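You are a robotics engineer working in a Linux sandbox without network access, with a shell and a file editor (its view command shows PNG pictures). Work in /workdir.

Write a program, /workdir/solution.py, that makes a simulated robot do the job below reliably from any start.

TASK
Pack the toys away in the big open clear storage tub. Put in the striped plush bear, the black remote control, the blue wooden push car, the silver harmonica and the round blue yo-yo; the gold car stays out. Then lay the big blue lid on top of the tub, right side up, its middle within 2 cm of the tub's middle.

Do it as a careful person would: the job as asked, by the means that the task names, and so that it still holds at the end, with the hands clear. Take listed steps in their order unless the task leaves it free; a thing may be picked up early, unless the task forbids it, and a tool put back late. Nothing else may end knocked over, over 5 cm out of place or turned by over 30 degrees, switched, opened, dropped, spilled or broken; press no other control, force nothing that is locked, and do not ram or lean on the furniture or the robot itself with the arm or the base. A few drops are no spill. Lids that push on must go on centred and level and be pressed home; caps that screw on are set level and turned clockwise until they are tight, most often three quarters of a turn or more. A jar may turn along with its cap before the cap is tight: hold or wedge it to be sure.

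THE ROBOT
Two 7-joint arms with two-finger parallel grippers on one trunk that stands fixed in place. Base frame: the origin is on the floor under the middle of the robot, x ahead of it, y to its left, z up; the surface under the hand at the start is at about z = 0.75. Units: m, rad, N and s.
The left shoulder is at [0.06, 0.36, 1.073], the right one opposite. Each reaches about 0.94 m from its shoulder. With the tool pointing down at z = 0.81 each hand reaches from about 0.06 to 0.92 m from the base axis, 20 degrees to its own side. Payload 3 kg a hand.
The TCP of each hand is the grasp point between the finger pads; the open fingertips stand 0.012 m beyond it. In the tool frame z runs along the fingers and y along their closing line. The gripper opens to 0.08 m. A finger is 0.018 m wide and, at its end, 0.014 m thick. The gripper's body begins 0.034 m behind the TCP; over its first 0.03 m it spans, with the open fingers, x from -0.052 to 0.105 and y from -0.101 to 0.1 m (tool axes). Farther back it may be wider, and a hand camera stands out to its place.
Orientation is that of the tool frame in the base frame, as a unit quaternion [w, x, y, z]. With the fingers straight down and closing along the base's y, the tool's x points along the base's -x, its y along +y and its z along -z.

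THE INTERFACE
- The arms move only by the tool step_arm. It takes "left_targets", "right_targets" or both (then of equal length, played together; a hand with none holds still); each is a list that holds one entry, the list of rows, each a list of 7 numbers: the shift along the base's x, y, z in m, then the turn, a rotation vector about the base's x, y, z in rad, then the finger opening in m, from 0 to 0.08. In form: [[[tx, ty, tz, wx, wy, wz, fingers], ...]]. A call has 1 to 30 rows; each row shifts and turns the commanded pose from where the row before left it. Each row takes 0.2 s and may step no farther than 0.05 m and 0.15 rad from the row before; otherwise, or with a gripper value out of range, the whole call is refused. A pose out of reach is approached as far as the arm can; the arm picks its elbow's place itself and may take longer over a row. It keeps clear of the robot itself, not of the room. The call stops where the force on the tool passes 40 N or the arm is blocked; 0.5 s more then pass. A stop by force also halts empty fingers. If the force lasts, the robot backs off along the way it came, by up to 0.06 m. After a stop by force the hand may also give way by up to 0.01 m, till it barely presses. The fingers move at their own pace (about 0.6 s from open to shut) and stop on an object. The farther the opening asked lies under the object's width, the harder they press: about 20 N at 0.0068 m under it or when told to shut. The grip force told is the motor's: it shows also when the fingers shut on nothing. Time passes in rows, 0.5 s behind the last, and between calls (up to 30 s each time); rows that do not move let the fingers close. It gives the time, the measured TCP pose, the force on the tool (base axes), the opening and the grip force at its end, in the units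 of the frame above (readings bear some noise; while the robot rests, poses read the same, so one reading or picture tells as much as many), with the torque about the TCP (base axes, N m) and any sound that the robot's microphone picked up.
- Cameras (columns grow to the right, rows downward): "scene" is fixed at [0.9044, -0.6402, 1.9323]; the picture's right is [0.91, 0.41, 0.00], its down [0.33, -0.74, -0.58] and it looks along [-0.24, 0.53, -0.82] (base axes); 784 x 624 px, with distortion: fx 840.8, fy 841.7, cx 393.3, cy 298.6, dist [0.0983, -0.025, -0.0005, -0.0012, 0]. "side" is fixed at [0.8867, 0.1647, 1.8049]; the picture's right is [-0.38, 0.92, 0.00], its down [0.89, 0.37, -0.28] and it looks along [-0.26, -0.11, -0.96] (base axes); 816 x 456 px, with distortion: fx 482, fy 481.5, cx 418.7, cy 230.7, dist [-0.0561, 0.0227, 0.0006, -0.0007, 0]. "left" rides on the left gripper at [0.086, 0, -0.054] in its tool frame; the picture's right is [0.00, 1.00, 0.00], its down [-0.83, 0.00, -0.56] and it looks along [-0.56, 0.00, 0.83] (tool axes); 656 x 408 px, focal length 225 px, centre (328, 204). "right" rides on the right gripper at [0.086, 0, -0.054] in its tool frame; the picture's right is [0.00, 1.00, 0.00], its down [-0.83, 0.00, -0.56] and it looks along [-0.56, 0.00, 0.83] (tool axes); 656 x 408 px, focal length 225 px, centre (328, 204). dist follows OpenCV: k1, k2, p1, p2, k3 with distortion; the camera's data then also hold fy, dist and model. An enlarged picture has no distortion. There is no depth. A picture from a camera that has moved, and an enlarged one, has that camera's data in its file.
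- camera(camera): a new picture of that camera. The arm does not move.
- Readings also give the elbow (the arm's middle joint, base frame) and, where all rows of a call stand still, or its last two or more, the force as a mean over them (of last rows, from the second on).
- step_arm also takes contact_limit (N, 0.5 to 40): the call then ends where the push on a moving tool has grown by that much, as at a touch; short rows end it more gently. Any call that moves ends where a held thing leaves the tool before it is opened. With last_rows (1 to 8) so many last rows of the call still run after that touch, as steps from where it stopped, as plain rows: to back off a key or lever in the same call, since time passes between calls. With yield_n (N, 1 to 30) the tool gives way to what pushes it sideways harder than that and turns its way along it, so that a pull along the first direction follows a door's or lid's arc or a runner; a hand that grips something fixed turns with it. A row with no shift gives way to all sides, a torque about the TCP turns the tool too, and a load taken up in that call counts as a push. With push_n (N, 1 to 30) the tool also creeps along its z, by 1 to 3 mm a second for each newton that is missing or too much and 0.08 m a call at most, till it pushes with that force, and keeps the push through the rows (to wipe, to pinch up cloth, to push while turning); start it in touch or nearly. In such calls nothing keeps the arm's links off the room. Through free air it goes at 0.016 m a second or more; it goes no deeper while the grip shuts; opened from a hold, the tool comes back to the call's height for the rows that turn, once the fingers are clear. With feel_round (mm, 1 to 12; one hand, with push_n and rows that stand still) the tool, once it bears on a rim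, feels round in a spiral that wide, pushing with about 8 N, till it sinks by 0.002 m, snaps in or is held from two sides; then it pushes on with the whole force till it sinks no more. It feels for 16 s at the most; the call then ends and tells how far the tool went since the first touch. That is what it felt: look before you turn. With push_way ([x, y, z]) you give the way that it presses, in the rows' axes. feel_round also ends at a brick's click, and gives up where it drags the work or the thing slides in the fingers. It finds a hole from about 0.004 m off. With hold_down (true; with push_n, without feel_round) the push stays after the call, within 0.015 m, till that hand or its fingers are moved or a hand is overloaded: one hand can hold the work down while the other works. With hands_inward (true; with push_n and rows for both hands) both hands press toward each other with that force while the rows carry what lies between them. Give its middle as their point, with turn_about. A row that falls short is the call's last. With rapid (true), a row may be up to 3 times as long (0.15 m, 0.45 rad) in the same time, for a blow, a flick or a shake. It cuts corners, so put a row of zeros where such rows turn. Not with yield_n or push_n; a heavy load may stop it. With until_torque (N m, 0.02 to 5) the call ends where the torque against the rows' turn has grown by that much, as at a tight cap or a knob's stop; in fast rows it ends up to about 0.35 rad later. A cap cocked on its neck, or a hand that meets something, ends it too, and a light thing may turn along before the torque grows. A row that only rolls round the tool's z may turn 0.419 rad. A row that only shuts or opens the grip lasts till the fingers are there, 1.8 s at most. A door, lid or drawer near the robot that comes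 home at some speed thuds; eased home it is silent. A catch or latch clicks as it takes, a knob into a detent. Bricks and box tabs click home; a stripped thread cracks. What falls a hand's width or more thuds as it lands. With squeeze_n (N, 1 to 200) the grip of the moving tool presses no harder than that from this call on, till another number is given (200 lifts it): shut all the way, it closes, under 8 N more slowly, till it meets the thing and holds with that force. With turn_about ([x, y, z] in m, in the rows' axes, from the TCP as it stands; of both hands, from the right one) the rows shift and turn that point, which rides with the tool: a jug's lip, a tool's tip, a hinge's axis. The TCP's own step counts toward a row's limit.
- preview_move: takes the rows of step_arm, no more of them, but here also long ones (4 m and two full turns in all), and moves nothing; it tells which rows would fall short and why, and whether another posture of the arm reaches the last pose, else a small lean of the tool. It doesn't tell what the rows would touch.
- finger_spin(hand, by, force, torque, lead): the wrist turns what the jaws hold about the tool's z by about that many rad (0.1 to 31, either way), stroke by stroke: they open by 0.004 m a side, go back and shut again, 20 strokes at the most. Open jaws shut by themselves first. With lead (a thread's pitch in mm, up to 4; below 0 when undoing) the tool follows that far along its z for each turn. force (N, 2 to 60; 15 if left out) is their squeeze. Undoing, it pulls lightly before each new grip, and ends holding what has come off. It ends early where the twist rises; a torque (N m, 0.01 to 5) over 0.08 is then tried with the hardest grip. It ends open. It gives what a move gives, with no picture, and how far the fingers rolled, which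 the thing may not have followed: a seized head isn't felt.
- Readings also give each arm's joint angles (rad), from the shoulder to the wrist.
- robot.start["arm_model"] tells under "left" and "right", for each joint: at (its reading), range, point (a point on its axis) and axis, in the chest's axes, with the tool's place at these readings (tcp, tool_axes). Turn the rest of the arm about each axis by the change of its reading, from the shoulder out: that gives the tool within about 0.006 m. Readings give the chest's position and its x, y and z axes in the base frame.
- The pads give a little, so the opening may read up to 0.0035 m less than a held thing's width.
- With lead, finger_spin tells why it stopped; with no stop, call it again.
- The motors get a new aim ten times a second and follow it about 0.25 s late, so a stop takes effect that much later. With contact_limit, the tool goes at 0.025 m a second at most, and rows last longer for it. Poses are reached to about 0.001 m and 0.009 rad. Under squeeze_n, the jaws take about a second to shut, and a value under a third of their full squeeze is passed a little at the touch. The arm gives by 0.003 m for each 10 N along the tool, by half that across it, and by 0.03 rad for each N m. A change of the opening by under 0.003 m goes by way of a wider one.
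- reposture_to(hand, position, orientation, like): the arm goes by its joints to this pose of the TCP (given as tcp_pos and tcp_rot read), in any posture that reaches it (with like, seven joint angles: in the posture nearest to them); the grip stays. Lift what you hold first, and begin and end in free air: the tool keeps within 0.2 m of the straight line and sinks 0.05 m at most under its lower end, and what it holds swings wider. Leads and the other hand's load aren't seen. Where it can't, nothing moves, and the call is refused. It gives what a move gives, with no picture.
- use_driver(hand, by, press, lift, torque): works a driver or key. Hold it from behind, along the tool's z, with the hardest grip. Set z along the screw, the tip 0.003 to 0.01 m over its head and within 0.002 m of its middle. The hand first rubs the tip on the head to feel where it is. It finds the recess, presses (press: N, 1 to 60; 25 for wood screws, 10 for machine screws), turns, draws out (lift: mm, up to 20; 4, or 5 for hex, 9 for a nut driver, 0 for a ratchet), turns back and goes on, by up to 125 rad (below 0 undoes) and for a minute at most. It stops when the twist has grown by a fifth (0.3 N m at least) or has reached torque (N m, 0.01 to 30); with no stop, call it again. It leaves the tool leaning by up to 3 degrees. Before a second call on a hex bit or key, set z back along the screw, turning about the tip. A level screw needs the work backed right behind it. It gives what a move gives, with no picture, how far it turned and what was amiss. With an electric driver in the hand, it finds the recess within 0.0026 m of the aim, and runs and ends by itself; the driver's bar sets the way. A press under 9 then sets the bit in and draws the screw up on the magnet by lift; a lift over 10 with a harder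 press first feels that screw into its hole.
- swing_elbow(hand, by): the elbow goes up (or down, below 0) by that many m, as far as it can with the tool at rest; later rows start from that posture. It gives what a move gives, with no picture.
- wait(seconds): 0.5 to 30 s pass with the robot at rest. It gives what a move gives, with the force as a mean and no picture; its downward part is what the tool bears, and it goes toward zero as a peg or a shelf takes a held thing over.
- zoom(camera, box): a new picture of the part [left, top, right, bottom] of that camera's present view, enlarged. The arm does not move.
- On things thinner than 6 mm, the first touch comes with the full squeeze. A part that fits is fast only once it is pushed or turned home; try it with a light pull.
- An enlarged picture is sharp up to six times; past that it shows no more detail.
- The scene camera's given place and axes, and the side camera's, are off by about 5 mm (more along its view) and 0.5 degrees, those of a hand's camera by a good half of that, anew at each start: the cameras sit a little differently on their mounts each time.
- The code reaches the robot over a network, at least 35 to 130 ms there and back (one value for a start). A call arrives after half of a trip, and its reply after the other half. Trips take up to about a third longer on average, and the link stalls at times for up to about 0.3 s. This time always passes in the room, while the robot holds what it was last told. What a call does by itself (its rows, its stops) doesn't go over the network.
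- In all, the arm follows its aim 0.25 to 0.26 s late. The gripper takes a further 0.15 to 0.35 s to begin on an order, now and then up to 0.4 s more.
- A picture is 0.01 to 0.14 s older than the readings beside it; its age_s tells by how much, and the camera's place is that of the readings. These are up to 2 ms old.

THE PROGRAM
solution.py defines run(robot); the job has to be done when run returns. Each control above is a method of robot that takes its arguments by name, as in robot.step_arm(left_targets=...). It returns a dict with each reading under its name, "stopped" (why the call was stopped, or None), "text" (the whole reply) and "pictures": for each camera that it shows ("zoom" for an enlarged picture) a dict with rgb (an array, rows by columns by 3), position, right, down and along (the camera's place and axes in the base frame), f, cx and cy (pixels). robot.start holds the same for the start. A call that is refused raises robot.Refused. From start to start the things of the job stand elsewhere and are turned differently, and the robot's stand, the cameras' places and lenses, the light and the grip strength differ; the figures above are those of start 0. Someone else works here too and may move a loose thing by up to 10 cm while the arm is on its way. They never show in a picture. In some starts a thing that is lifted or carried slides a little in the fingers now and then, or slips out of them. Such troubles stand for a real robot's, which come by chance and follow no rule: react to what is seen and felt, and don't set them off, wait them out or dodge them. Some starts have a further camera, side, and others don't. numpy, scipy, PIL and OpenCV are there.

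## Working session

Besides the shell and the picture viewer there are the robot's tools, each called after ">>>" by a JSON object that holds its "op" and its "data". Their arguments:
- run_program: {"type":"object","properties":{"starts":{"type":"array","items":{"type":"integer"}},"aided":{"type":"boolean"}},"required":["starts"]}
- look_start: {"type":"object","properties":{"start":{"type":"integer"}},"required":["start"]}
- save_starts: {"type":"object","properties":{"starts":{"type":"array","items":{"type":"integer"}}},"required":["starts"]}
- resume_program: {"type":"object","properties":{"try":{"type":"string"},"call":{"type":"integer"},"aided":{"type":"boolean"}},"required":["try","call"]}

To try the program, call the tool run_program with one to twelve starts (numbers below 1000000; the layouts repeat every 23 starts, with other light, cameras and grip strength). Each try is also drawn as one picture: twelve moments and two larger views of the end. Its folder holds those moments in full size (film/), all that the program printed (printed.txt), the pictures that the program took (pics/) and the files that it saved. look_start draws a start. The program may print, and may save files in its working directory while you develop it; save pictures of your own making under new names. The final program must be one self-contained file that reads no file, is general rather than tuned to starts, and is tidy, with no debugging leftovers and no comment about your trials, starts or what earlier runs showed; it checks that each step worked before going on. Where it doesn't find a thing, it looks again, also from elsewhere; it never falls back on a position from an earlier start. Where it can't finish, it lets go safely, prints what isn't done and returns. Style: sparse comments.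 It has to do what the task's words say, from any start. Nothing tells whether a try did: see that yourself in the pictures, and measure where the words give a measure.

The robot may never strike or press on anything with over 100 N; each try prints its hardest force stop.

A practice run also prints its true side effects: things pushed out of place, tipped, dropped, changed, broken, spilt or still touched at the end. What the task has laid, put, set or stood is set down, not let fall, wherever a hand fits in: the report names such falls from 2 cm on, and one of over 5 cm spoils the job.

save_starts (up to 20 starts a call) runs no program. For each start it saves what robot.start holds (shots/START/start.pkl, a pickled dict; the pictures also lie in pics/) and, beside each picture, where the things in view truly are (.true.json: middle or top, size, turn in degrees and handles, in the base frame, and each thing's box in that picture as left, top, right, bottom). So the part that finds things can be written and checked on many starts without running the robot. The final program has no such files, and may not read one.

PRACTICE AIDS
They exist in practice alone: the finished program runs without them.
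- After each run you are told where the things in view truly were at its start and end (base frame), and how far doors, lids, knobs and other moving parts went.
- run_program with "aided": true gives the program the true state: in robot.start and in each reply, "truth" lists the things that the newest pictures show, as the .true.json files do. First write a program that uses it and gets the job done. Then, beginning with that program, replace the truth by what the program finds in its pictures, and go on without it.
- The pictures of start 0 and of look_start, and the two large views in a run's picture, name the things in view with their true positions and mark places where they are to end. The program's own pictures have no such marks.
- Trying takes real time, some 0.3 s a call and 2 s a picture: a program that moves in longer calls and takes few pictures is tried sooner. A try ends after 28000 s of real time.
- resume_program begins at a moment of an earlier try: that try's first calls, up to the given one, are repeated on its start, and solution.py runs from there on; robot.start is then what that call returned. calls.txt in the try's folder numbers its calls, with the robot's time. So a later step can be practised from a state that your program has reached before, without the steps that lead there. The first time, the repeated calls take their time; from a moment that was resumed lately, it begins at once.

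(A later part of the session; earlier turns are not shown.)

>>> {"op": "run_program", "data": {"starts": [428,429,430,431,432,433,434,435,436,437,438]}}

```text
start 428: the program ran to its end; ended at 413 s after 175 calls; force stops 0; side effects: none; picture: runs/088_start428/film.png
truly, at the start (base frame, m): striped plush bear middle [0.609, -0.271, 0.78]; clear storage tub middle [0.49, 0.182, 0.804], turned 24.0 degrees; blue wooden push car middle [0.719, 0.067, 0.785], turned 54.0 degrees; black remote control middle [0.686, -0.078, 0.765], turned 46.0 degrees; yo-yo middle [0.825, 0.265, 0.768], turned -167.0 degrees; harmonica middle [0.569, -0.079, 0.76], turned -139.0 degrees; blue tub lid middle [0.37, -0.175, 0.757], turned -90.0 degrees; orange forward key middle [0.675, -0.113, 0.767], slid to -0.0 (shut 0.0, open 0.002); left car door middle [0.72, -0.382, 0.779], turned to 0.0 degrees (shut 0.0, open 60.0); battery middle [0.56, 0.435, 0.761], turned 3.0 degrees; black reverse key middle [0.695, -0.089, 0.766], slid to -0.0 (shut 0.0, open 0.002); rear axle middle [0.663, -0.416, 0.765], turned to -0.0 degrees (shut 0.0, open 360.0); gold toy car middle [0.715, -0.415, 0.781], turned -89.0 degrees; battery middle [0.56, 0.47, 0.761], turned 0.0 degrees; white battery tray middle [0.56, 0.47, 0.757], turned -90.0 degrees; left front wheel middle [0.767, -0.378, 0.765], turned to 0.0 degrees (shut 0.0, open 360.0)
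truly, at the end (base frame, m): striped plush bear middle [0.426, 0.171, 0.784]; clear storage tub middle [0.491, 0.184, 0.804], turned 24.0 degrees; blue wooden push car middle [0.546, 0.199, 0.789], turned 114.0 degrees; black remote control middle [0.508, 0.159, 0.769], turned 109.0 degrees; yo-yo middle [0.467, 0.251, 0.772], turned 34.0 degrees; harmonica middle [0.507, 0.145, 0.795], turned -66.0 degrees; blue tub lid middle [0.491, 0.184, 0.857], turned -66.0 degrees; sponge middle [0.55, 0.645, 0.766]; plastic cup middle [0.675, 0.67, 0.8], turned -90.0 degrees; battery middle [0.56, 0.505, 0.761], turned -3.0 degrees; battery middle [0.56, 0.47, 0.761], turned 0.0 degrees; white battery tray middle [0.56, 0.47, 0.757], turned -90.0 degrees; battery middle [0.56, 0.435, 0.761], turned 3.0 degrees; small steel screwdriver middle [0.691, -0.52, 0.754], turned -149.0 degrees; rear axle middle [0.663, -0.416, 0.765], turned to -0.0 degrees (shut 0.0, open 360.0); right car door middle [0.721, -0.449, 0.779], turned to 0.0 degrees (shut 0.0, open 60.0)
truly, parts that move: orange forward key slides from 0 (shut) to 2 (open) mm: -0 at the start, -0 to -0 on the way, -0 at the end; left car door turns from 0 (shut) to 60 (open) degrees: 0 at the start, 0 to 0 on the way, 0 at the end; black reverse key slides from 0 (shut) to 2 (open) mm: -0 at the start, -0 to -0 on the way, -0 at the end; rear axle turns from 0 (shut) to 360 (open) degrees: -0 at the start, -0 to -0 on the way, -0 at the end; left front wheel turns from 0 (shut) to 360 (open) degrees: 0 at the start, 0 to 0 on the way, 0 at the end; right car door turns from 0 (shut) to 60 (open) degrees: 0 at the start, 0 to 0 on the way, 0 at the end; front push car wheels turns from 0 (shut) to 360 (open) degrees: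 0 at the start, -4.1 to 21.7 on the way, 19.8 at the end; rear push car wheels turns from 0 (shut) to 360 (open) degrees: 0 at the start, -6.7 to 5.7 on the way, -1.9 at the end

start 429: the program ran to its end; ended at 523 s after 229 calls; force stops 0; side effects: none; picture: runs/088_start429/film.png
truly, at the start (base frame, m): striped plush bear middle [0.655, 0.007, 0.78]; clear storage tub middle [0.528, 0.23, 0.804], turned -90.0 degrees; blue wooden push car middle [0.922, 0.136, 0.785], turned -122.0 degrees; black remote control middle [0.796, -0.189, 0.765], turned -23.0 degrees; yo-yo middle [0.869, -0.039, 0.768], turned -92.0 degrees; harmonica middle [0.719, 0.172, 0.76], turned 40.0 degrees; blue tub lid middle [0.408, -0.09, 0.757], turned -90.0 degrees; orange forward key middle [0.76, -0.191, 0.767], slid to -0.0 (shut 0.0, open 0.002); left car door middle [0.758, -0.298, 0.779], turned to 0.0 degrees (shut 0.0, open 60.0); battery middle [0.66, 0.485, 0.761], turned 3.0 degrees; black reverse key middle [0.789, -0.202, 0.766], slid to -0.0 (shut 0.0, open 0.002); rear axle middle [0.701, -0.332, 0.765], turned to -0.0 degrees (shut 0.0, open 360.0); gold toy car middle [0.753, -0.331, 0.781], turned -89.0 degrees; battery middle [0.66, 0.52, 0.761], turned 0.0 degrees; white battery tray middle [0.66, 0.52, 0.757], turned -90.0 degrees; right car door middle [0.759, -0.365, 0.779], turned to 0.0 degrees (shut 0.0, open 60.0)
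truly, at the end (base frame, m): striped plush bear middle [0.533, 0.161, 0.785]; clear storage tub middle [0.528, 0.23, 0.804], turned -90.0 degrees; blue wooden push car middle [0.516, 0.286, 0.789], turned 179.0 degrees; black remote control middle [0.494, 0.236, 0.769], turned -1.0 degrees; yo-yo middle [0.589, 0.229, 0.772], turned -110.0 degrees; harmonica middle [0.493, 0.228, 0.795], turned -1.0 degrees; blue tub lid middle [0.528, 0.23, 0.857], turned -89.0 degrees; battery middle [0.66, 0.555, 0.761], turned -3.0 degrees; sponge middle [0.65, 0.695, 0.766]; battery middle [0.66, 0.52, 0.761], turned 0.0 degrees; white battery tray middle [0.66, 0.52, 0.757], turned -90.0 degrees; battery middle [0.66, 0.485, 0.761], turned 3.0 degrees; plastic cup middle [0.775, 0.72, 0.8], turned -90.0 degrees; small steel screwdriver middle [0.728, -0.435, 0.754], turned -149.0 degrees; front push car wheels middle [0.478, 0.287, 0.77], turned to 2.8 degrees (shut 0.0, open 360.0); rear push car wheels middle [0.554, 0.286, 0.77], turned to -4.4 degrees (shut 0.0, open 360.0)
truly, parts that move: orange forward key slides from 0 (shut) to 2 (open) mm: -0 at the start, -0 to -0 on the way, -0 at the end; left car door turns from 0 (shut) to 60 (open) degrees: 0 at the start, 0 to 0 on the way, 0 at the end; black reverse key slides from 0 (shut) to 2 (open) mm: -0 at the start, -0 to -0 on the way, -0 at the end; rear axle turns from 0 (shut) to 360 (open) degrees: -0 at the start, -0 to -0 on the way, -0 at the end; right car door turns from 0 (shut) to 60 (open) degrees: 0 at the start, 0 to 0 on the way, 0 at the end; left front wheel turns from 0 (shut) to 360 (open) degrees: 0 at the start, 0 to 0 on the way, 0 at the end; front push car wheels turns from 0 (shut) to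 360 (open) degrees: 0 at the start, -1.7 to 3.4 on the way, 2.8 at the end; rear push car wheels turns from 0 (shut) to 360 (open) degrees: 0 at the start, -4.4 to 6.4 on the way, -4.4 at the end

start 430: the program ran to its end; ended at 451 s after 179 calls; force stops 0; side effects: none; picture: runs/088_start430/film.png
truly, at the start (base frame, m): striped plush bear middle [0.587, -0.162, 0.78]; clear storage tub middle [0.556, 0.192, 0.804], turned 172.0 degrees; blue wooden push car middle [0.773, 0.149, 0.785], turned 87.0 degrees; black remote control middle [0.756, -0.26, 0.765], turned -6.0 degrees; yo-yo middle [0.896, 0.031, 0.768], turned 78.0 degrees; harmonica middle [0.768, -0.097, 0.76], turned 129.0 degrees; blue tub lid middle [0.37, -0.23, 0.757], turned -90.0 degrees; front push car wheels middle [0.775, 0.187, 0.766], turned to 0.0 degrees (shut 0.0, open 360.0); rear push car wheels middle [0.771, 0.111, 0.766], turned to 0.0 degrees (shut 0.0, open 360.0); battery middle [0.56, 0.385, 0.761], turned 3.0 degrees; kitchen scale tare button middle [0.729, 0.42, 0.769], slid to -0.0 (shut 0.0, open 0.002); battery middle [0.56, 0.42, 0.761], turned 0.0 degrees; orange forward key middle [0.722, -0.272, 0.767], slid to -0.0 (shut 0.0, open 0.002); white battery tray middle [0.56, 0.42, 0.757], turned -90.0 degrees; rear axle middle [0.663, -0.471, 0.765], turned to -0.0 degrees (shut 0.0, open 360.0); battery middle [0.56, 0.455, 0.761], turned -3.0 degrees
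truly, at the end (base frame, m): striped plush bear middle [0.505, 0.225, 0.784]; clear storage tub middle [0.556, 0.207, 0.804], turned 171.0 degrees; blue wooden push car middle [0.612, 0.199, 0.789], turned -94.0 degrees; black remote control middle [0.562, 0.174, 0.769], turned 85.0 degrees; yo-yo middle [0.566, 0.278, 0.772], turned -156.0 degrees; harmonica middle [0.561, 0.171, 0.795], turned -97.0 degrees; blue tub lid middle [0.556, 0.207, 0.857], turned -98.0 degrees; sponge middle [0.55, 0.595, 0.766]; plastic cup middle [0.675, 0.62, 0.8], turned -90.0 degrees; battery middle [0.56, 0.455, 0.761], turned -3.0 degrees; surface spray bottle trigger middle [0.844, 0.62, 0.93], turned to -0.0 degrees (shut 0.0, open 20.0); rear axle middle [0.663, -0.471, 0.765], turned to -0.0 degrees (shut 0.0, open 360.0); battery middle [0.56, 0.42, 0.761], turned 0.0 degrees; right car door middle [0.721, -0.504, 0.779], turned to 0.0 degrees (shut 0.0, open 60.0); small steel screwdriver middle [0.69, -0.575, 0.754], turned -149.0 degrees; white battery tray middle [0.56, 0.42, 0.757], turned -90.0 degrees
truly, parts that move: front push car wheels turns from 0 (shut) to 360 (open) degrees: 0 at the start, -6.9 to 24.4 on the way, 24.2 at the end; rear push car wheels turns from 0 (shut) to 360 (open) degrees: 0 at the start, 0 to 33.5 on the way, 33.3 at the end; kitchen scale tare button slides from 0 (shut) to 2 (open) mm: -0 at the start, -0 to -0 on the way, -0 at the end; orange forward key slides from 0 (shut) to 2 (open) mm: -0 at the start, -0 to -0 on the way, -0 at the end; rear axle turns from 0 (shut) to 360 (open) degrees: -0 at the start, -0 to -0 on the way, -0 at the end; black reverse key slides from 0 (shut) to 2 (open) mm: -0 at the start, -0 to -0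 on the way, -0 at the end; left car door turns from 0 (shut) to 60 (open) degrees: 0 at the start, 0 to 0 on the way, 0 at the end; clear pencil case lid turns from 0 (shut) to 110 (open) degrees: 134.7 at the start, 134.7 to 134.7 on the way, 134.7 at the end

start 431: the program ran to its end; ended at 464 s after 182 calls; force stops 0; side effects: none; picture: runs/088_start431/film.png
truly, at the start (base frame, m): striped plush bear middle [0.604, -0.209, 0.78]; clear storage tub middle [0.49, 0.078, 0.804], turned -90.0 degrees; blue wooden push car middle [0.719, 0.204, 0.785], turned -30.0 degrees; black remote control middle [0.759, -0.182, 0.765], turned -62.0 degrees; yo-yo middle [0.88, 0.12, 0.768], turned -3.0 degrees; harmonica middle [0.881, -0.022, 0.76], turned 166.0 degrees; blue tub lid middle [0.37, -0.242, 0.757], turned -90.0 degrees; battery middle [0.56, 0.285, 0.761], turned 3.0 degrees; rear push car wheels middle [0.686, 0.223, 0.766], turned to 0.0 degrees (shut 0.0, open 360.0); battery middle [0.56, 0.32, 0.761], turned 0.0 degrees; white battery tray middle [0.56, 0.32, 0.757], turned -90.0 degrees; battery middle [0.56, 0.355, 0.761], turned -3.0 degrees; kitchen scale tare button middle [0.729, 0.32, 0.769], slid to -0.0 (shut 0.0, open 0.002); front push car wheels middle [0.752, 0.185, 0.766], turned to 0.0 degrees (shut 0.0, open 360.0); left car door middle [0.72, -0.45, 0.779], turned to 0.0 degrees (shut 0.0, open 60.0); rear axle middle [0.663, -0.484, 0.765], turned to -0.0 degrees (shut 0.0, open 360.0)
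truly, at the end (base frame, m): striped plush bear middle [0.423, 0.08, 0.784]; clear storage tub middle [0.491, 0.08, 0.804], turned -90.0 degrees; blue wooden push car middle [0.544, 0.085, 0.789], turned 90.0 degrees; black remote control middle [0.497, 0.109, 0.769], turned -91.0 degrees; yo-yo middle [0.494, 0.014, 0.772], turned -91.0 degrees; harmonica middle [0.498, 0.117, 0.795], turned -90.0 degrees; blue tub lid middle [0.491, 0.08, 0.857], turned -90.0 degrees; sponge middle [0.55, 0.495, 0.766]; plastic cup middle [0.675, 0.52, 0.8], turned -90.0 degrees; rear axle middle [0.663, -0.484, 0.765], turned to -0.0 degrees (shut 0.0, open 360.0); surface spray bottle trigger middle [0.844, 0.52, 0.93], turned to -0.0 degrees (shut 0.0, open 20.0); right car door middle [0.721, -0.517, 0.779], turned to 0.0 degrees (shut 0.0, open 60.0); small steel screwdriver middle [0.69, -0.587, 0.754], turned -149.0 degrees; gold toy car middle [0.715, -0.483, 0.781], turned -89.0 degrees; left car door middle [0.72, -0.45, 0.779], turned to 0.0 degrees (shut 0.0, open 60.0); microfibre cloth middle [0.501, 0.809, 0.743], its own corners [[0.346, 0.968, 0.744], [0.343, 0.665, 0.744], [0.647, 0.657, 0.743], [0.649, 0.959, 0.746]], 100% lying open
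truly, parts that move: rear push car wheels turns from 0 (shut) to 360 (open) degrees: 0 at the start, -9.7 to 0 on the way, -9.7 at the end; kitchen scale tare button slides from 0 (shut) to 2 (open) mm: -0 at the start, -0 to -0 on the way, -0 at the end; front push car wheels turns from 0 (shut) to 360 (open) degrees: 0 at the start, -5.5 to 0 on the way, -5.5 at the end; left car door turns from 0 (shut) to 60 (open) degrees: 0 at the start, 0 to 0 on the way, 0 at the end; rear axle turns from 0 (shut) to 360 (open) degrees: -0 at the start, -0 to -0 on the way, -0 at the end; orange forward key slides from 0 (shut) to 2 (open) mm: -0 at the start, -0 to -0 on the way, -0 at the end; black reverse key slides from 0 (shut) to 2 (open) mm: -0 at the start, -0 to -0 on the way, -0 at the end; surface spray bottle trigger turns from 0 (shut) to 20 (open) degrees: -0 at the start, -0 to -0 on the way, -0 at the end

start 432: the program ran to its end; ended at 656 s after 274 calls; force stops 0; side effects: none; picture: runs/088_start432/film.png
truly, at the start (base frame, m): striped plush bear middle [0.646, -0.153, 0.78]; clear storage tub middle [0.471, 0.121, 0.804], turned 60.0 degrees; blue wooden push car middle [0.899, 0.225, 0.785], turned -146.0 degrees; black remote control middle [0.771, -0.352, 0.765], turned 5.0 degrees; yo-yo middle [0.701, 0.213, 0.768], turned -158.0 degrees; harmonica middle [0.876, 0.047, 0.76], turned -172.0 degrees; blue tub lid middle [0.401, -0.19, 0.757], turned -90.0 degrees; orange forward key middle [0.739, -0.371, 0.767], slid to -0.0 (shut 0.0, open 0.002); left car door middle [0.752, -0.397, 0.779], turned to 0.0 degrees (shut 0.0, open 60.0); black reverse key middle [0.77, -0.366, 0.766], slid to -0.0 (shut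 0.0, open 0.002); rear axle middle [0.695, -0.432, 0.765], turned to -0.0 degrees (shut 0.0, open 360.0); gold toy car middle [0.747, -0.431, 0.781], turned -89.0 degrees; left front wheel middle [0.799, -0.394, 0.765], turned to 0.0 degrees (shut 0.0, open 360.0); right car door middle [0.753, -0.464, 0.779], turned to 0.0 degrees (shut 0.0, open 60.0); clear pencil case middle [0.867, -0.185, 0.76], turned -90.0 degrees; right front wheel middle [0.801, -0.467, 0.765], turned to 0.0 degrees (shut 0.0, open 360.0)
truly, at the end (base frame, m): striped plush bear middle [0.41, 0.152, 0.785]; clear storage tub middle [0.47, 0.12, 0.804], turned 61.0 degrees; blue wooden push car middle [0.516, 0.081, 0.789], turned -123.0 degrees; black remote control middle [0.46, 0.093, 0.769], turned 60.0 degrees; yo-yo middle [0.493, 0.176, 0.772], turned -83.0 degrees; harmonica middle [0.454, 0.091, 0.795], turned 61.0 degrees; blue tub lid middle [0.47, 0.12, 0.857], turned -121.0 degrees; sponge middle [0.55, 0.595, 0.766]; plastic cup middle [0.675, 0.62, 0.8], turned -90.0 degrees; battery middle [0.56, 0.455, 0.761], turned -3.0 degrees; surface spray bottle trigger middle [0.844, 0.62, 0.93], turned to -0.0 degrees (shut 0.0, open 20.0); battery middle [0.56, 0.42, 0.761], turned 0.0 degrees; white battery tray middle [0.56, 0.42, 0.757], turned -90.0 degrees; battery middle [0.56, 0.385, 0.761], turned 3.0 degrees; rear axle middle [0.695, -0.432, 0.765], turned to -0.0 degrees (shut 0.0, open 360.0); small steel screwdriver middle [0.722, -0.535, 0.754], turned -149.0 degrees
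truly, parts that move: orange forward key slides from 0 (shut) to 2 (open) mm: -0 at the start, -0 to -0 on the way, -0 at the end; left car door turns from 0 (shut) to 60 (open) degrees: 0 at the start, 0 to 0 on the way, 0 at the end; black reverse key slides from 0 (shut) to 2 (open) mm: -0 at the start, -0 to -0 on the way, -0 at the end; rear axle turns from 0 (shut) to 360 (open) degrees: -0 at the start, -0 to -0 on the way, -0 at the end; left front wheel turns from 0 (shut) to 360 (open) degrees: 0 at the start, 0 to 0 on the way, 0 at the end; right car door turns from 0 (shut) to 60 (open) degrees: 0 at the start, 0 to 0 on the way, 0 at the end; right front wheel turns from 0 (shut) to 360 (open) degrees: 0 at the start, 0 to 0 on the way, 0 at the end; kitchen scale tare button slides from 0 (shut) to 2 (open) mm: -0 at the start, -0 to -0 on the way, -0 at the end

start 433: the program ran to its end; ended at 419 s after 167 calls; force stops 0; side effects: none; picture: runs/088_start433/film.png
truly, at the start (base frame, m): striped plush bear middle [0.609, -0.276, 0.78]; clear storage tub middle [0.454, 0.13, 0.804], turned -90.0 degrees; blue wooden push car middle [0.626, 0.071, 0.785], turned -108.0 degrees; black remote control middle [0.743, -0.233, 0.765], turned -60.0 degrees; yo-yo middle [0.855, -0.012, 0.768], turned 80.0 degrees; harmonica middle [0.622, -0.091, 0.76], turned 54.0 degrees; blue tub lid middle [0.334, -0.19, 0.757], turned -90.0 degrees; left car door middle [0.685, -0.398, 0.779], turned to 0.0 degrees (shut 0.0, open 60.0); gold toy car middle [0.68, -0.431, 0.781], turned -89.0 degrees; rear axle middle [0.628, -0.432, 0.765], turned to -0.0 degrees (shut 0.0, open 360.0); right car door middle [0.686, -0.465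, 0.779], turned to 0.0 degrees (shut 0.0, open 60.0); left front wheel middle [0.732, -0.394, 0.765], turned to 0.0 degrees (shut 0.0, open 360.0); black reverse key middle [0.73, -0.238, 0.766], slid to -0.0 (shut 0.0, open 0.002); orange forward key middle [0.712, -0.213, 0.767], slid to -0.0 (shut 0.0, open 0.002); rear push car wheels middle [0.638, 0.107, 0.766], turned to 0.0 degrees (shut 0.0, open 360.0); front push car wheels middle [0.614, 0.035, 0.766], turned to 0.0 degrees (shut 0.0, open 360.0)
truly, at the end (base frame, m): striped plush bear middle [0.452, 0.194, 0.785]; clear storage tub middle [0.452, 0.126, 0.804], turned -89.0 degrees; blue wooden push car middle [0.447, 0.067, 0.789], turned 179.0 degrees; black remote control middle [0.421, 0.124, 0.769], turned 2.0 degrees; yo-yo middle [0.512, 0.126, 0.772], turned 109.0 degrees; harmonica middle [0.419, 0.125, 0.795], turned -180.0 degrees; blue tub lid middle [0.452, 0.125, 0.857], turned -90.0 degrees; sponge middle [0.55, 0.595, 0.766]; plastic cup middle [0.675, 0.62, 0.8], turned -90.0 degrees; battery middle [0.56, 0.455, 0.761], turned -3.0 degrees; surface spray bottle trigger middle [0.844, 0.62, 0.93], turned to -0.0 degrees (shut 0.0, open 20.0); small steel screwdriver middle [0.655, -0.535, 0.754], turned -149.0 degrees; right car door middle [0.686, -0.465, 0.779], turned to 0.0 degrees (shut 0.0, open 60.0); battery middle [0.56, 0.42, 0.761], turned 0.0 degrees; rear axle middle [0.628, -0.432, 0.765], turned to -0.0 degrees (shut 0.0, open 360.0); white battery tray middle [0.56, 0.42, 0.757], turned -90.0 degrees
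truly, parts that move: left car door turns from 0 (shut) to 60 (open) degrees: 0 at the start, 0 to 0 on the way, 0 at the end; rear axle turns from 0 (shut) to 360 (open) degrees: -0 at the start, -0 to -0 on the way, -0 at the end; right car door turns from 0 (shut) to 60 (open) degrees: 0 at the start, 0 to 0 on the way, 0 at the end; left front wheel turns from 0 (shut) to 360 (open) degrees: 0 at the start, 0 to 0 on the way, 0 at the end; black reverse key slides from 0 (shut) to 2 (open) mm: -0 at the start, -0 to -0 on the way, -0 at the end; orange forward key slides from 0 (shut) to 2 (open) mm: -0 at the start, -0 to -0 on the way, -0 at the end; rear push car wheels turns from 0 (shut) to 360 (open) degrees: 0 at the start, -19.6 to 0 on the way, -19.5 at the end; front push car wheels turns from 0 (shut) to 360 (open) degrees: 0 at the start, -19 to 0 on the way, -18.9 at the end

start 434: the program ran to its end; ended at 553 s after 248 calls; force stops 0; side effects: none; picture: runs/088_start434/film.png
truly, at the start (base frame, m): striped plush bear middle [0.502, -0.37, 0.78]; clear storage tub middle [0.487, 0.186, 0.804], turned 109.0 degrees; blue wooden push car middle [0.852, 0.381, 0.785], turned -1.0 degrees; black remote control middle [0.713, -0.092, 0.765], turned 3.0 degrees; yo-yo middle [0.875, 0.132, 0.768], turned 96.0 degrees; harmonica middle [0.691, 0.054, 0.76], turned -64.0 degrees; blue tub lid middle [0.37, -0.167, 0.757], turned -90.0 degrees; battery middle [0.56, 0.485, 0.761], turned 3.0 degrees; battery middle [0.56, 0.52, 0.761], turned 0.0 degrees; white battery tray middle [0.56, 0.52, 0.757], turned -90.0 degrees; rear push car wheels middle [0.814, 0.381, 0.766], turned to 0.0 degrees (shut 0.0, open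 360.0); battery middle [0.56, 0.555, 0.761], turned -3.0 degrees; kitchen scale tare button middle [0.729, 0.52, 0.769], slid to -0.0 (shut 0.0, open 0.002); left car door middle [0.72, -0.375, 0.779], turned to 0.0 degrees (shut 0.0, open 60.0); orange forward key middle [0.681, -0.11, 0.767], slid to -0.0 (shut 0.0, open 0.002); rear axle middle [0.663, -0.409, 0.765], turned to -0.0 degrees (shut 0.0, open 360.0)
truly, at the end (base frame, m): striped plush bear middle [0.432, 0.159, 0.785]; clear storage tub middle [0.489, 0.188, 0.804], turned 109.0 degrees; blue wooden push car middle [0.543, 0.196, 0.789], turned -67.0 degrees; black remote control middle [0.502, 0.163, 0.769], turned 108.0 degrees; yo-yo middle [0.453, 0.249, 0.772], turned 67.0 degrees; harmonica middle [0.505, 0.152, 0.795], turned -71.0 degrees; blue tub lid middle [0.489, 0.188, 0.857], turned -70.0 degrees; battery middle [0.56, 0.555, 0.761], turned -3.0 degrees; sponge middle [0.55, 0.695, 0.766]; battery middle [0.56, 0.52, 0.761], turned 0.0 degrees; white battery tray middle [0.56, 0.52, 0.757], turned -90.0 degrees; battery middle [0.56, 0.485, 0.761], turned 3.0 degrees; plastic cup middle [0.675, 0.72, 0.8], turned -90.0 degrees; kitchen scale tare button middle [0.729, 0.52, 0.769], slid to -0.0 (shut 0.0, open 0.002); small steel screwdriver middle [0.691, -0.513, 0.754], turned -149.0 degrees; right car door middle [0.721, -0.442, 0.779], turned to 0.0 degrees (shut 0.0, open 60.0)
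truly, parts that move: rear push car wheels turns from 0 (shut) to 360 (open) degrees: 0 at the start, -99.5 to 1.5 on the way, -79.3 at the end; kitchen scale tare button slides from 0 (shut) to 2 (open) mm: -0 at the start, -0 to -0 on the way, -0 at the end; left car door turns from 0 (shut) to 60 (open) degrees: 0 at the start, 0 to 0 on the way, 0 at the end; orange forward key slides from 0 (shut) to 2 (open) mm: -0 at the start, -0 to -0 on the way, -0 at the end; rear axle turns from 0 (shut) to 360 (open) degrees: -0 at the start, -0 to -0 on the way, -0 at the end; black reverse key slides from 0 (shut) to 2 (open) mm: -0 at the start, -0 to -0 on the way, -0 at the end; right car door turns from 0 (shut) to 60 (open) degrees: 0 at the start, 0 to 0 on the way, 0 at the end; left front wheel turns from 0 (shut) to 360 (open) degrees: 0 at the start, 0 to 0 on the way, 0 at the end

start 435: the program ran to its end; ended at 553 s after 234 calls; force stops 0; side effects: none; picture: runs/088_start435/film.png
truly, at the start (base frame, m): striped plush bear middle [0.607, -0.201, 0.78]; clear storage tub middle [0.543, 0.144, 0.804], turned 106.0 degrees; blue wooden push car middle [0.769, 0.291, 0.785], turned -79.0 degrees; black remote control middle [0.761, -0.229, 0.765], turned -77.0 degrees; yo-yo middle [0.873, -0.006, 0.768], turned 128.0 degrees; harmonica middle [0.57, -0.076, 0.76], turned 167.0 degrees; blue tub lid middle [0.37, -0.228, 0.757], turned -90.0 degrees; battery middle [0.56, 0.385, 0.761], turned 3.0 degrees; battery middle [0.56, 0.42, 0.761], turned 0.0 degrees; front push car wheels middle [0.776, 0.254, 0.766], turned to -0.0 degrees (shut 0.0, open 360.0); rear push car wheels middle [0.762, 0.328, 0.766], turned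 to -0.0 degrees (shut 0.0, open 360.0); white battery tray middle [0.56, 0.42, 0.757], turned -90.0 degrees; battery middle [0.56, 0.455, 0.761], turned -3.0 degrees; kitchen scale tare button middle [0.729, 0.42, 0.769], slid to -0.0 (shut 0.0, open 0.002)
truly, at the end (base frame, m): striped plush bear middle [0.489, 0.12, 0.785]; clear storage tub middle [0.549, 0.147, 0.804], turned 106.0 degrees; blue wooden push car middle [0.605, 0.171, 0.789], turned 109.0 degrees; black remote control middle [0.545, 0.183, 0.769], turned -75.0 degrees; yo-yo middle [0.565, 0.086, 0.772], turned 46.0 degrees; harmonica middle [0.537, 0.183, 0.795], turned 108.0 degrees; blue tub lid middle [0.55, 0.147, 0.857], turned -73.0 degrees; sponge middle [0.55, 0.595, 0.766]; plastic cup middle [0.675, 0.62, 0.8], turned -90.0 degrees; battery middle [0.56, 0.455, 0.761], turned -3.0 degrees; surface spray bottle trigger middle [0.844, 0.62, 0.93], turned to -0.0 degrees (shut 0.0, open 20.0); battery middle [0.56, 0.42, 0.761], turned 0.0 degrees; rear axle middle [0.663, -0.47, 0.765], turned to -0.0 degrees (shut 0.0, open 360.0); right car door middle [0.721, -0.503, 0.779], turned to 0.0 degrees (shut 0.0, open 60.0); white battery tray middle [0.56, 0.42, 0.757], turned -90.0 degrees; small steel screwdriver middle [0.69, -0.574, 0.754], turned -149.0 degrees
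truly, parts that move: front push car wheels turns from 0 (shut) to 360 (open) degrees: -0 at the start, -3.8 to 154 on the way, 154 at the end; rear push car wheels turns from 0 (shut) to 360 (open) degrees: -0 at the start, -41 to -0 on the way, -36.4 at the end; kitchen scale tare button slides from 0 (shut) to 2 (open) mm: -0 at the start, -0 to -0 on the way, -0 at the end; orange forward key slides from 0 (shut) to 2 (open) mm: -0 at the start, -0 to -0 on the way, -0 at the end; black reverse key slides from 0 (shut) to 2 (open) mm: -0 at the start, -0 to -0 on the way, -0 at the end; rear axle turns from 0 (shut) to 360 (open) degrees: -0 at the start, -0 to -0 on the way, -0 at the end; left car door turns from 0 (shut) to 60 (open) degrees: 0 at the start, 0 to 0 on the way, 0 at the end; clear pencil case lid turns from 0 (shut) to 110 (open) degrees: 134.7 at the start, 134.7 to 134.7 on the way, 134.7 at the end

start 436: the program ran to its end; ended at 546 s after 220 calls; force stops 0; side effects: clear case was pushed out of place; picture: runs/088_start436/film.png
truly, at the start (base frame, m): striped plush bear middle [0.543, -0.238, 0.78]; clear storage tub middle [0.482, 0.014, 0.804], turned -86.0 degrees; blue wooden push car middle [0.639, 0.301, 0.785], turned 84.0 degrees; black remote control middle [0.703, -0.382, 0.765], turned -25.0 degrees; yo-yo middle [0.918, -0.113, 0.768], turned 62.0 degrees; harmonica middle [0.772, -0.024, 0.76], turned -100.0 degrees; blue tub lid middle [0.317, -0.29, 0.757], turned -90.0 degrees; battery middle [0.56, 0.285, 0.761], turned 3.0 degrees; rear push car wheels middle [0.635, 0.263, 0.766], turned to 0.0 degrees (shut 0.0, open 360.0); battery middle [0.56, 0.32, 0.761], turned 0.0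 degrees; orange forward key middle [0.667, -0.383, 0.767], slid to -0.0 (shut 0.0, open 0.002); white battery tray middle [0.56, 0.32, 0.757], turned -90.0 degrees; battery middle [0.56, 0.355, 0.761], turned -3.0 degrees; front push car wheels middle [0.643, 0.339, 0.766], turned to 0.0 degrees (shut 0.0, open 360.0); left car door middle [0.667, -0.497, 0.779], turned to 0.0 degrees (shut 0.0, open 60.0); black reverse key middle [0.696, -0.394, 0.766], slid to -0.0 (shut 0.0, open 0.002)
truly, at the end (base frame, m): striped plush bear middle [0.492, -0.055, 0.786]; clear storage tub middle [0.482, 0.013, 0.804], turned -86.0 degrees; blue wooden push car middle [0.47, 0.065, 0.789], turned -176.0 degrees; black remote control middle [0.446, 0.015, 0.769], turned 4.0 degrees; yo-yo middle [0.553, 0.018, 0.772], turned -129.0 degrees; harmonica middle [0.444, 0.008, 0.795], turned 4.0 degrees; blue tub lid middle [0.482, 0.013, 0.857], turned -87.0 degrees; sponge middle [0.55, 0.495, 0.766]; plastic cup middle [0.675, 0.52, 0.8], turned -90.0 degrees; rear axle middle [0.61, -0.532, 0.765], turned to -0.0 degrees (shut 0.0, open 360.0); right car door middle [0.668, -0.564, 0.779], turned to 0.0 degrees (shut 0.0, open 60.0); gold toy car middle [0.662, -0.531, 0.781], turned -89.0 degrees; left car door middle [0.667, -0.497, 0.779], turned to 0.0 degrees (shut 0.0, open 60.0); small steel screwdriver middle [0.638, -0.635, 0.754], turned -149.0 degrees; surface spray bottle trigger middle [0.844, 0.52, 0.93], turned to -0.0 degrees (shut 0.0, open 20.0); left front wheel middle [0.714, -0.494, 0.765], turned to 0.0 degrees (shut 0.0, open 360.0)
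truly, parts that move: rear push car wheels turns from 0 (shut) to 360 (open) degrees: 0 at the start, 0 to 4.1 on the way, 2.6 at the end; orange forward key slides from 0 (shut) to 2 (open) mm: -0 at the start, -0 to -0 on the way, -0 at the end; front push car wheels turns from 0 (shut) to 360 (open) degrees: 0 at the start, -3.4 to 4.1 on the way, -3.2 at the end; left car door turns from 0 (shut) to 60 (open) degrees: 0 at the start, 0 to 0 on the way, 0 at the end; black reverse key slides from 0 (shut) to 2 (open) mm: -0 at the start, -0 to -0 on the way, -0 at the end; kitchen scale tare button slides from 0 (shut) to 2 (open) mm: -0 at the start, -0 to -0 on the way, -0 at the end; surface spray bottle trigger turns from 0 (shut) to 20 (open) degrees: -0 at the start, -0 to -0 on the way, -0 at the end; rear axle turns from 0 (shut) to 360 (open) degrees: -0 at the start, -0 to -0 on the way, -0 at the end

start 437: the program ran to its end; ended at 375 s after 161 calls; force stops 0; side effects: none; picture: runs/088_start437/film.png
truly, at the start (base frame, m): striped plush bear middle [0.68, -0.143, 0.78]; clear storage tub middle [0.562, 0.225, 0.804], turned 159.0 degrees; blue wooden push car middle [0.812, 0.374, 0.785], turned -168.0 degrees; black remote control middle [0.772, -0.191, 0.765], turned 111.0 degrees; yo-yo middle [0.771, 0.215, 0.768], turned -81.0 degrees; harmonica middle [0.697, 0.013, 0.76], turned -14.0 degrees; blue tub lid middle [0.42, -0.098, 0.757], turned -90.0 degrees; battery middle [0.61, 0.435, 0.761], turned 3.0 degrees; battery middle [0.61, 0.47, 0.761], turned 0.0 degrees; orange forward key middle [0.799, -0.216, 0.767], slid to -0.0 (shut 0.0, open 0.002); white battery tray middle [0.61, 0.47, 0.757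], turned -90.0 degrees; battery middle [0.61, 0.505, 0.761], turned -3.0 degrees; left car door middle [0.77, -0.306, 0.779], turned to 0.0 degrees (shut 0.0, open 60.0); rear axle middle [0.713, -0.34, 0.765], turned to -0.0 degrees (shut 0.0, open 360.0); gold toy car middle [0.765, -0.339, 0.781], turned -89.0 degrees
truly, at the end (base frame, m): striped plush bear middle [0.501, 0.247, 0.785]; clear storage tub middle [0.562, 0.226, 0.804], turned 159.0 degrees; blue wooden push car middle [0.611, 0.217, 0.789], turned 68.0 degrees; black remote control middle [0.576, 0.25, 0.769], turned -111.0 degrees; yo-yo middle [0.532, 0.161, 0.772], turned -163.0 degrees; harmonica middle [0.583, 0.263, 0.796], turned -110.0 degrees; blue tub lid middle [0.562, 0.225, 0.857], turned -110.0 degrees; sponge middle [0.6, 0.645, 0.766]; battery middle [0.61, 0.505, 0.761], turned -3.0 degrees; battery middle [0.61, 0.47, 0.761], turned 0.0 degrees; plastic cup middle [0.725, 0.67, 0.8], turned -90.0 degrees; white battery tray middle [0.61, 0.47, 0.757], turned -90.0 degrees; battery middle [0.61, 0.435, 0.761], turned 3.0 degrees; surface spray bottle trigger middle [0.894, 0.67, 0.93], turned to -0.0 degrees (shut 0.0, open 20.0); kitchen scale tare button middle [0.779, 0.47, 0.769], slid to -0.0 (shut 0.0, open 0.002); small steel screwdriver middle [0.741, -0.444, 0.754], turned -149.0 degrees
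truly, parts that move: orange forward key slides from 0 (shut) to 2 (open) mm: -0 at the start, -0 to -0 on the way, -0 at the end; left car door turns from 0 (shut) to 60 (open) degrees: 0 at the start, 0 to 0 on the way, 0 at the end; rear axle turns from 0 (shut) to 360 (open) degrees: -0 at the start, -0 to -0 on the way, -0 at the end; right car door turns from 0 (shut) to 60 (open) degrees: 0 at the start, 0 to 0 on the way, 0 at the end; front push car wheels turns from 0 (shut) to 360 (open) degrees: 0 at the start, -2.4 to 0 on the way, -2.4 at the end; left front wheel turns from 0 (shut) to 360 (open) degrees: 0 at the start, 0 to 0 on the way, 0 at the end; rear push car wheels turns from 0 (shut) to 360 (open) degrees: 0 at the start, -2.6 to 0 on the way, -2.6 at the end; kitchen scale tare button slides from 0 (shut) to 2 (open) mm: -0 at the start, -0 to -0 on the way, -0 at the end

start 438: the program ran to its end; ended at 443 s after 193 calls; force stops 0; side effects: none; picture: runs/088_start438/film.png
truly, at the start (base frame, m): striped plush bear middle [0.607, -0.129, 0.78]; clear storage tub middle [0.524, 0.132, 0.804], turned -168.0 degrees; blue wooden push car middle [0.939, 0.319, 0.785], turned -37.0 degrees; black remote control middle [0.816, -0.159, 0.765], turned -94.0 degrees; yo-yo middle [0.902, 0.171, 0.768], turned -148.0 degrees; harmonica middle [0.723, 0.02, 0.76], turned 86.0 degrees; blue tub lid middle [0.378, -0.19, 0.757], turned -90.0 degrees; battery middle [0.61, 0.385, 0.761], turned 3.0 degrees; battery middle [0.61, 0.42, 0.761], turned 0.0 degrees; white battery tray middle [0.61, 0.42, 0.757], turned -90.0 degrees; battery middle [0.61, 0.455, 0.761], turned -3.0 degrees; kitchen scale tare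 button middle [0.779, 0.42, 0.769], slid to -0.0 (shut 0.0, open 0.002); sponge middle [0.6, 0.595, 0.766]
truly, at the end (base frame, m): striped plush bear middle [0.512, 0.199, 0.785]; clear storage tub middle [0.524, 0.132, 0.804], turned -168.0 degrees; blue wooden push car middle [0.546, 0.081, 0.789], turned 13.0 degrees; black remote control middle [0.552, 0.135, 0.769], turned -165.0 degrees; yo-yo middle [0.462, 0.122, 0.772], turned 69.0 degrees; harmonica middle [0.56, 0.134, 0.795], turned -170.0 degrees; blue tub lid middle [0.524, 0.132, 0.857], turned -79.0 degrees; sponge middle [0.6, 0.595, 0.766]; plastic cup middle [0.725, 0.62, 0.8], turned -90.0 degrees; battery middle [0.61, 0.455, 0.761], turned -3.0 degrees; battery middle [0.61, 0.42, 0.761], turned 0.0 degrees; white battery tray middle [0.61, 0.42, 0.757], turned -90.0 degrees; small steel screwdriver middle [0.698, -0.535, 0.754], turned -149.0 degrees; rear axle middle [0.671, -0.432, 0.765], turned to -0.0 degrees (shut 0.0, open 360.0); right car door middle [0.729, -0.465, 0.779], turned to 0.0 degrees (shut 0.0, open 60.0); battery middle [0.61, 0.385, 0.761], turned 3.0 degrees
truly, parts that move: kitchen scale tare button slides from 0 (shut) to 2 (open) mm: -0 at the start, -0 to -0 on the way, -0 at the end; rear axle turns from 0 (shut) to 360 (open) degrees: -0 at the start, -0 to -0 on the way, -0 at the end; left car door turns from 0 (shut) to 60 (open) degrees: 0 at the start, 0 to 0 on the way, 0 at the end; left front wheel turns from 0 (shut) to 360 (open) degrees: 0 at the start, 0 to 0 on the way, 0 at the end; black reverse key slides from 0 (shut) to 2 (open) mm: -0 at the start, -0 to -0 on the way, -0 at the end; right car door turns from 0 (shut) to 60 (open)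 degrees: 0 at the start, 0 to 0 on the way, 0 at the end; orange forward key slides from 0 (shut) to 2 (open) mm: -0 at the start, -0 to -0 on the way, -0 at the end; surface spray bottle trigger turns from 0 (shut) to 20 (open) degrees: -0 at the start, -0 to -0 on the way, -0 at the end
```

```bash
cd /workdir; ls runs | tail -30; cat runs/088_start436/printed.txt; ls runs/088_start436; md5sum solution.py; wc -l solution.py src/*
```

```text
082_start413
082_start414
082_start415
083_start414
084_start416
084_start417
084_start418
084_start419
084_start420
084_start421
084_start422
084_start423
084_start424
084_start425
084_start426
084_start427
085_start427
086_start427
087_start427
088_start428
088_start429
088_start430
088_start431
088_start432
088_start433
088_start434
088_start435
088_start436
088_start437
088_start438
calls.txt
film
film.png
pics
printed.txt
solution.py
0a6a88c2a22d0e1de8b463dac16ce94f  solution.py
  1953 solution.py
   103 src/a_base.py
   217 src/b_models.py
   426 src/c_plan.py
   519 src/d_see.py
   133 src/e_arm.py
   270 src/f_world.py
   285 src/g_job.py
  3906 total
```

```bash
cd /workdir; for d in runs/088_*; do echo "== $d"; cat $d/printed.txt; done
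```

```text
== runs/088_start428
== runs/088_start429
== runs/088_start430
== runs/088_start431
== runs/088_start432
== runs/088_start433
== runs/088_start434
== runs/088_start435
== runs/088_start436
== runs/088_start437
== runs/088_start438
```

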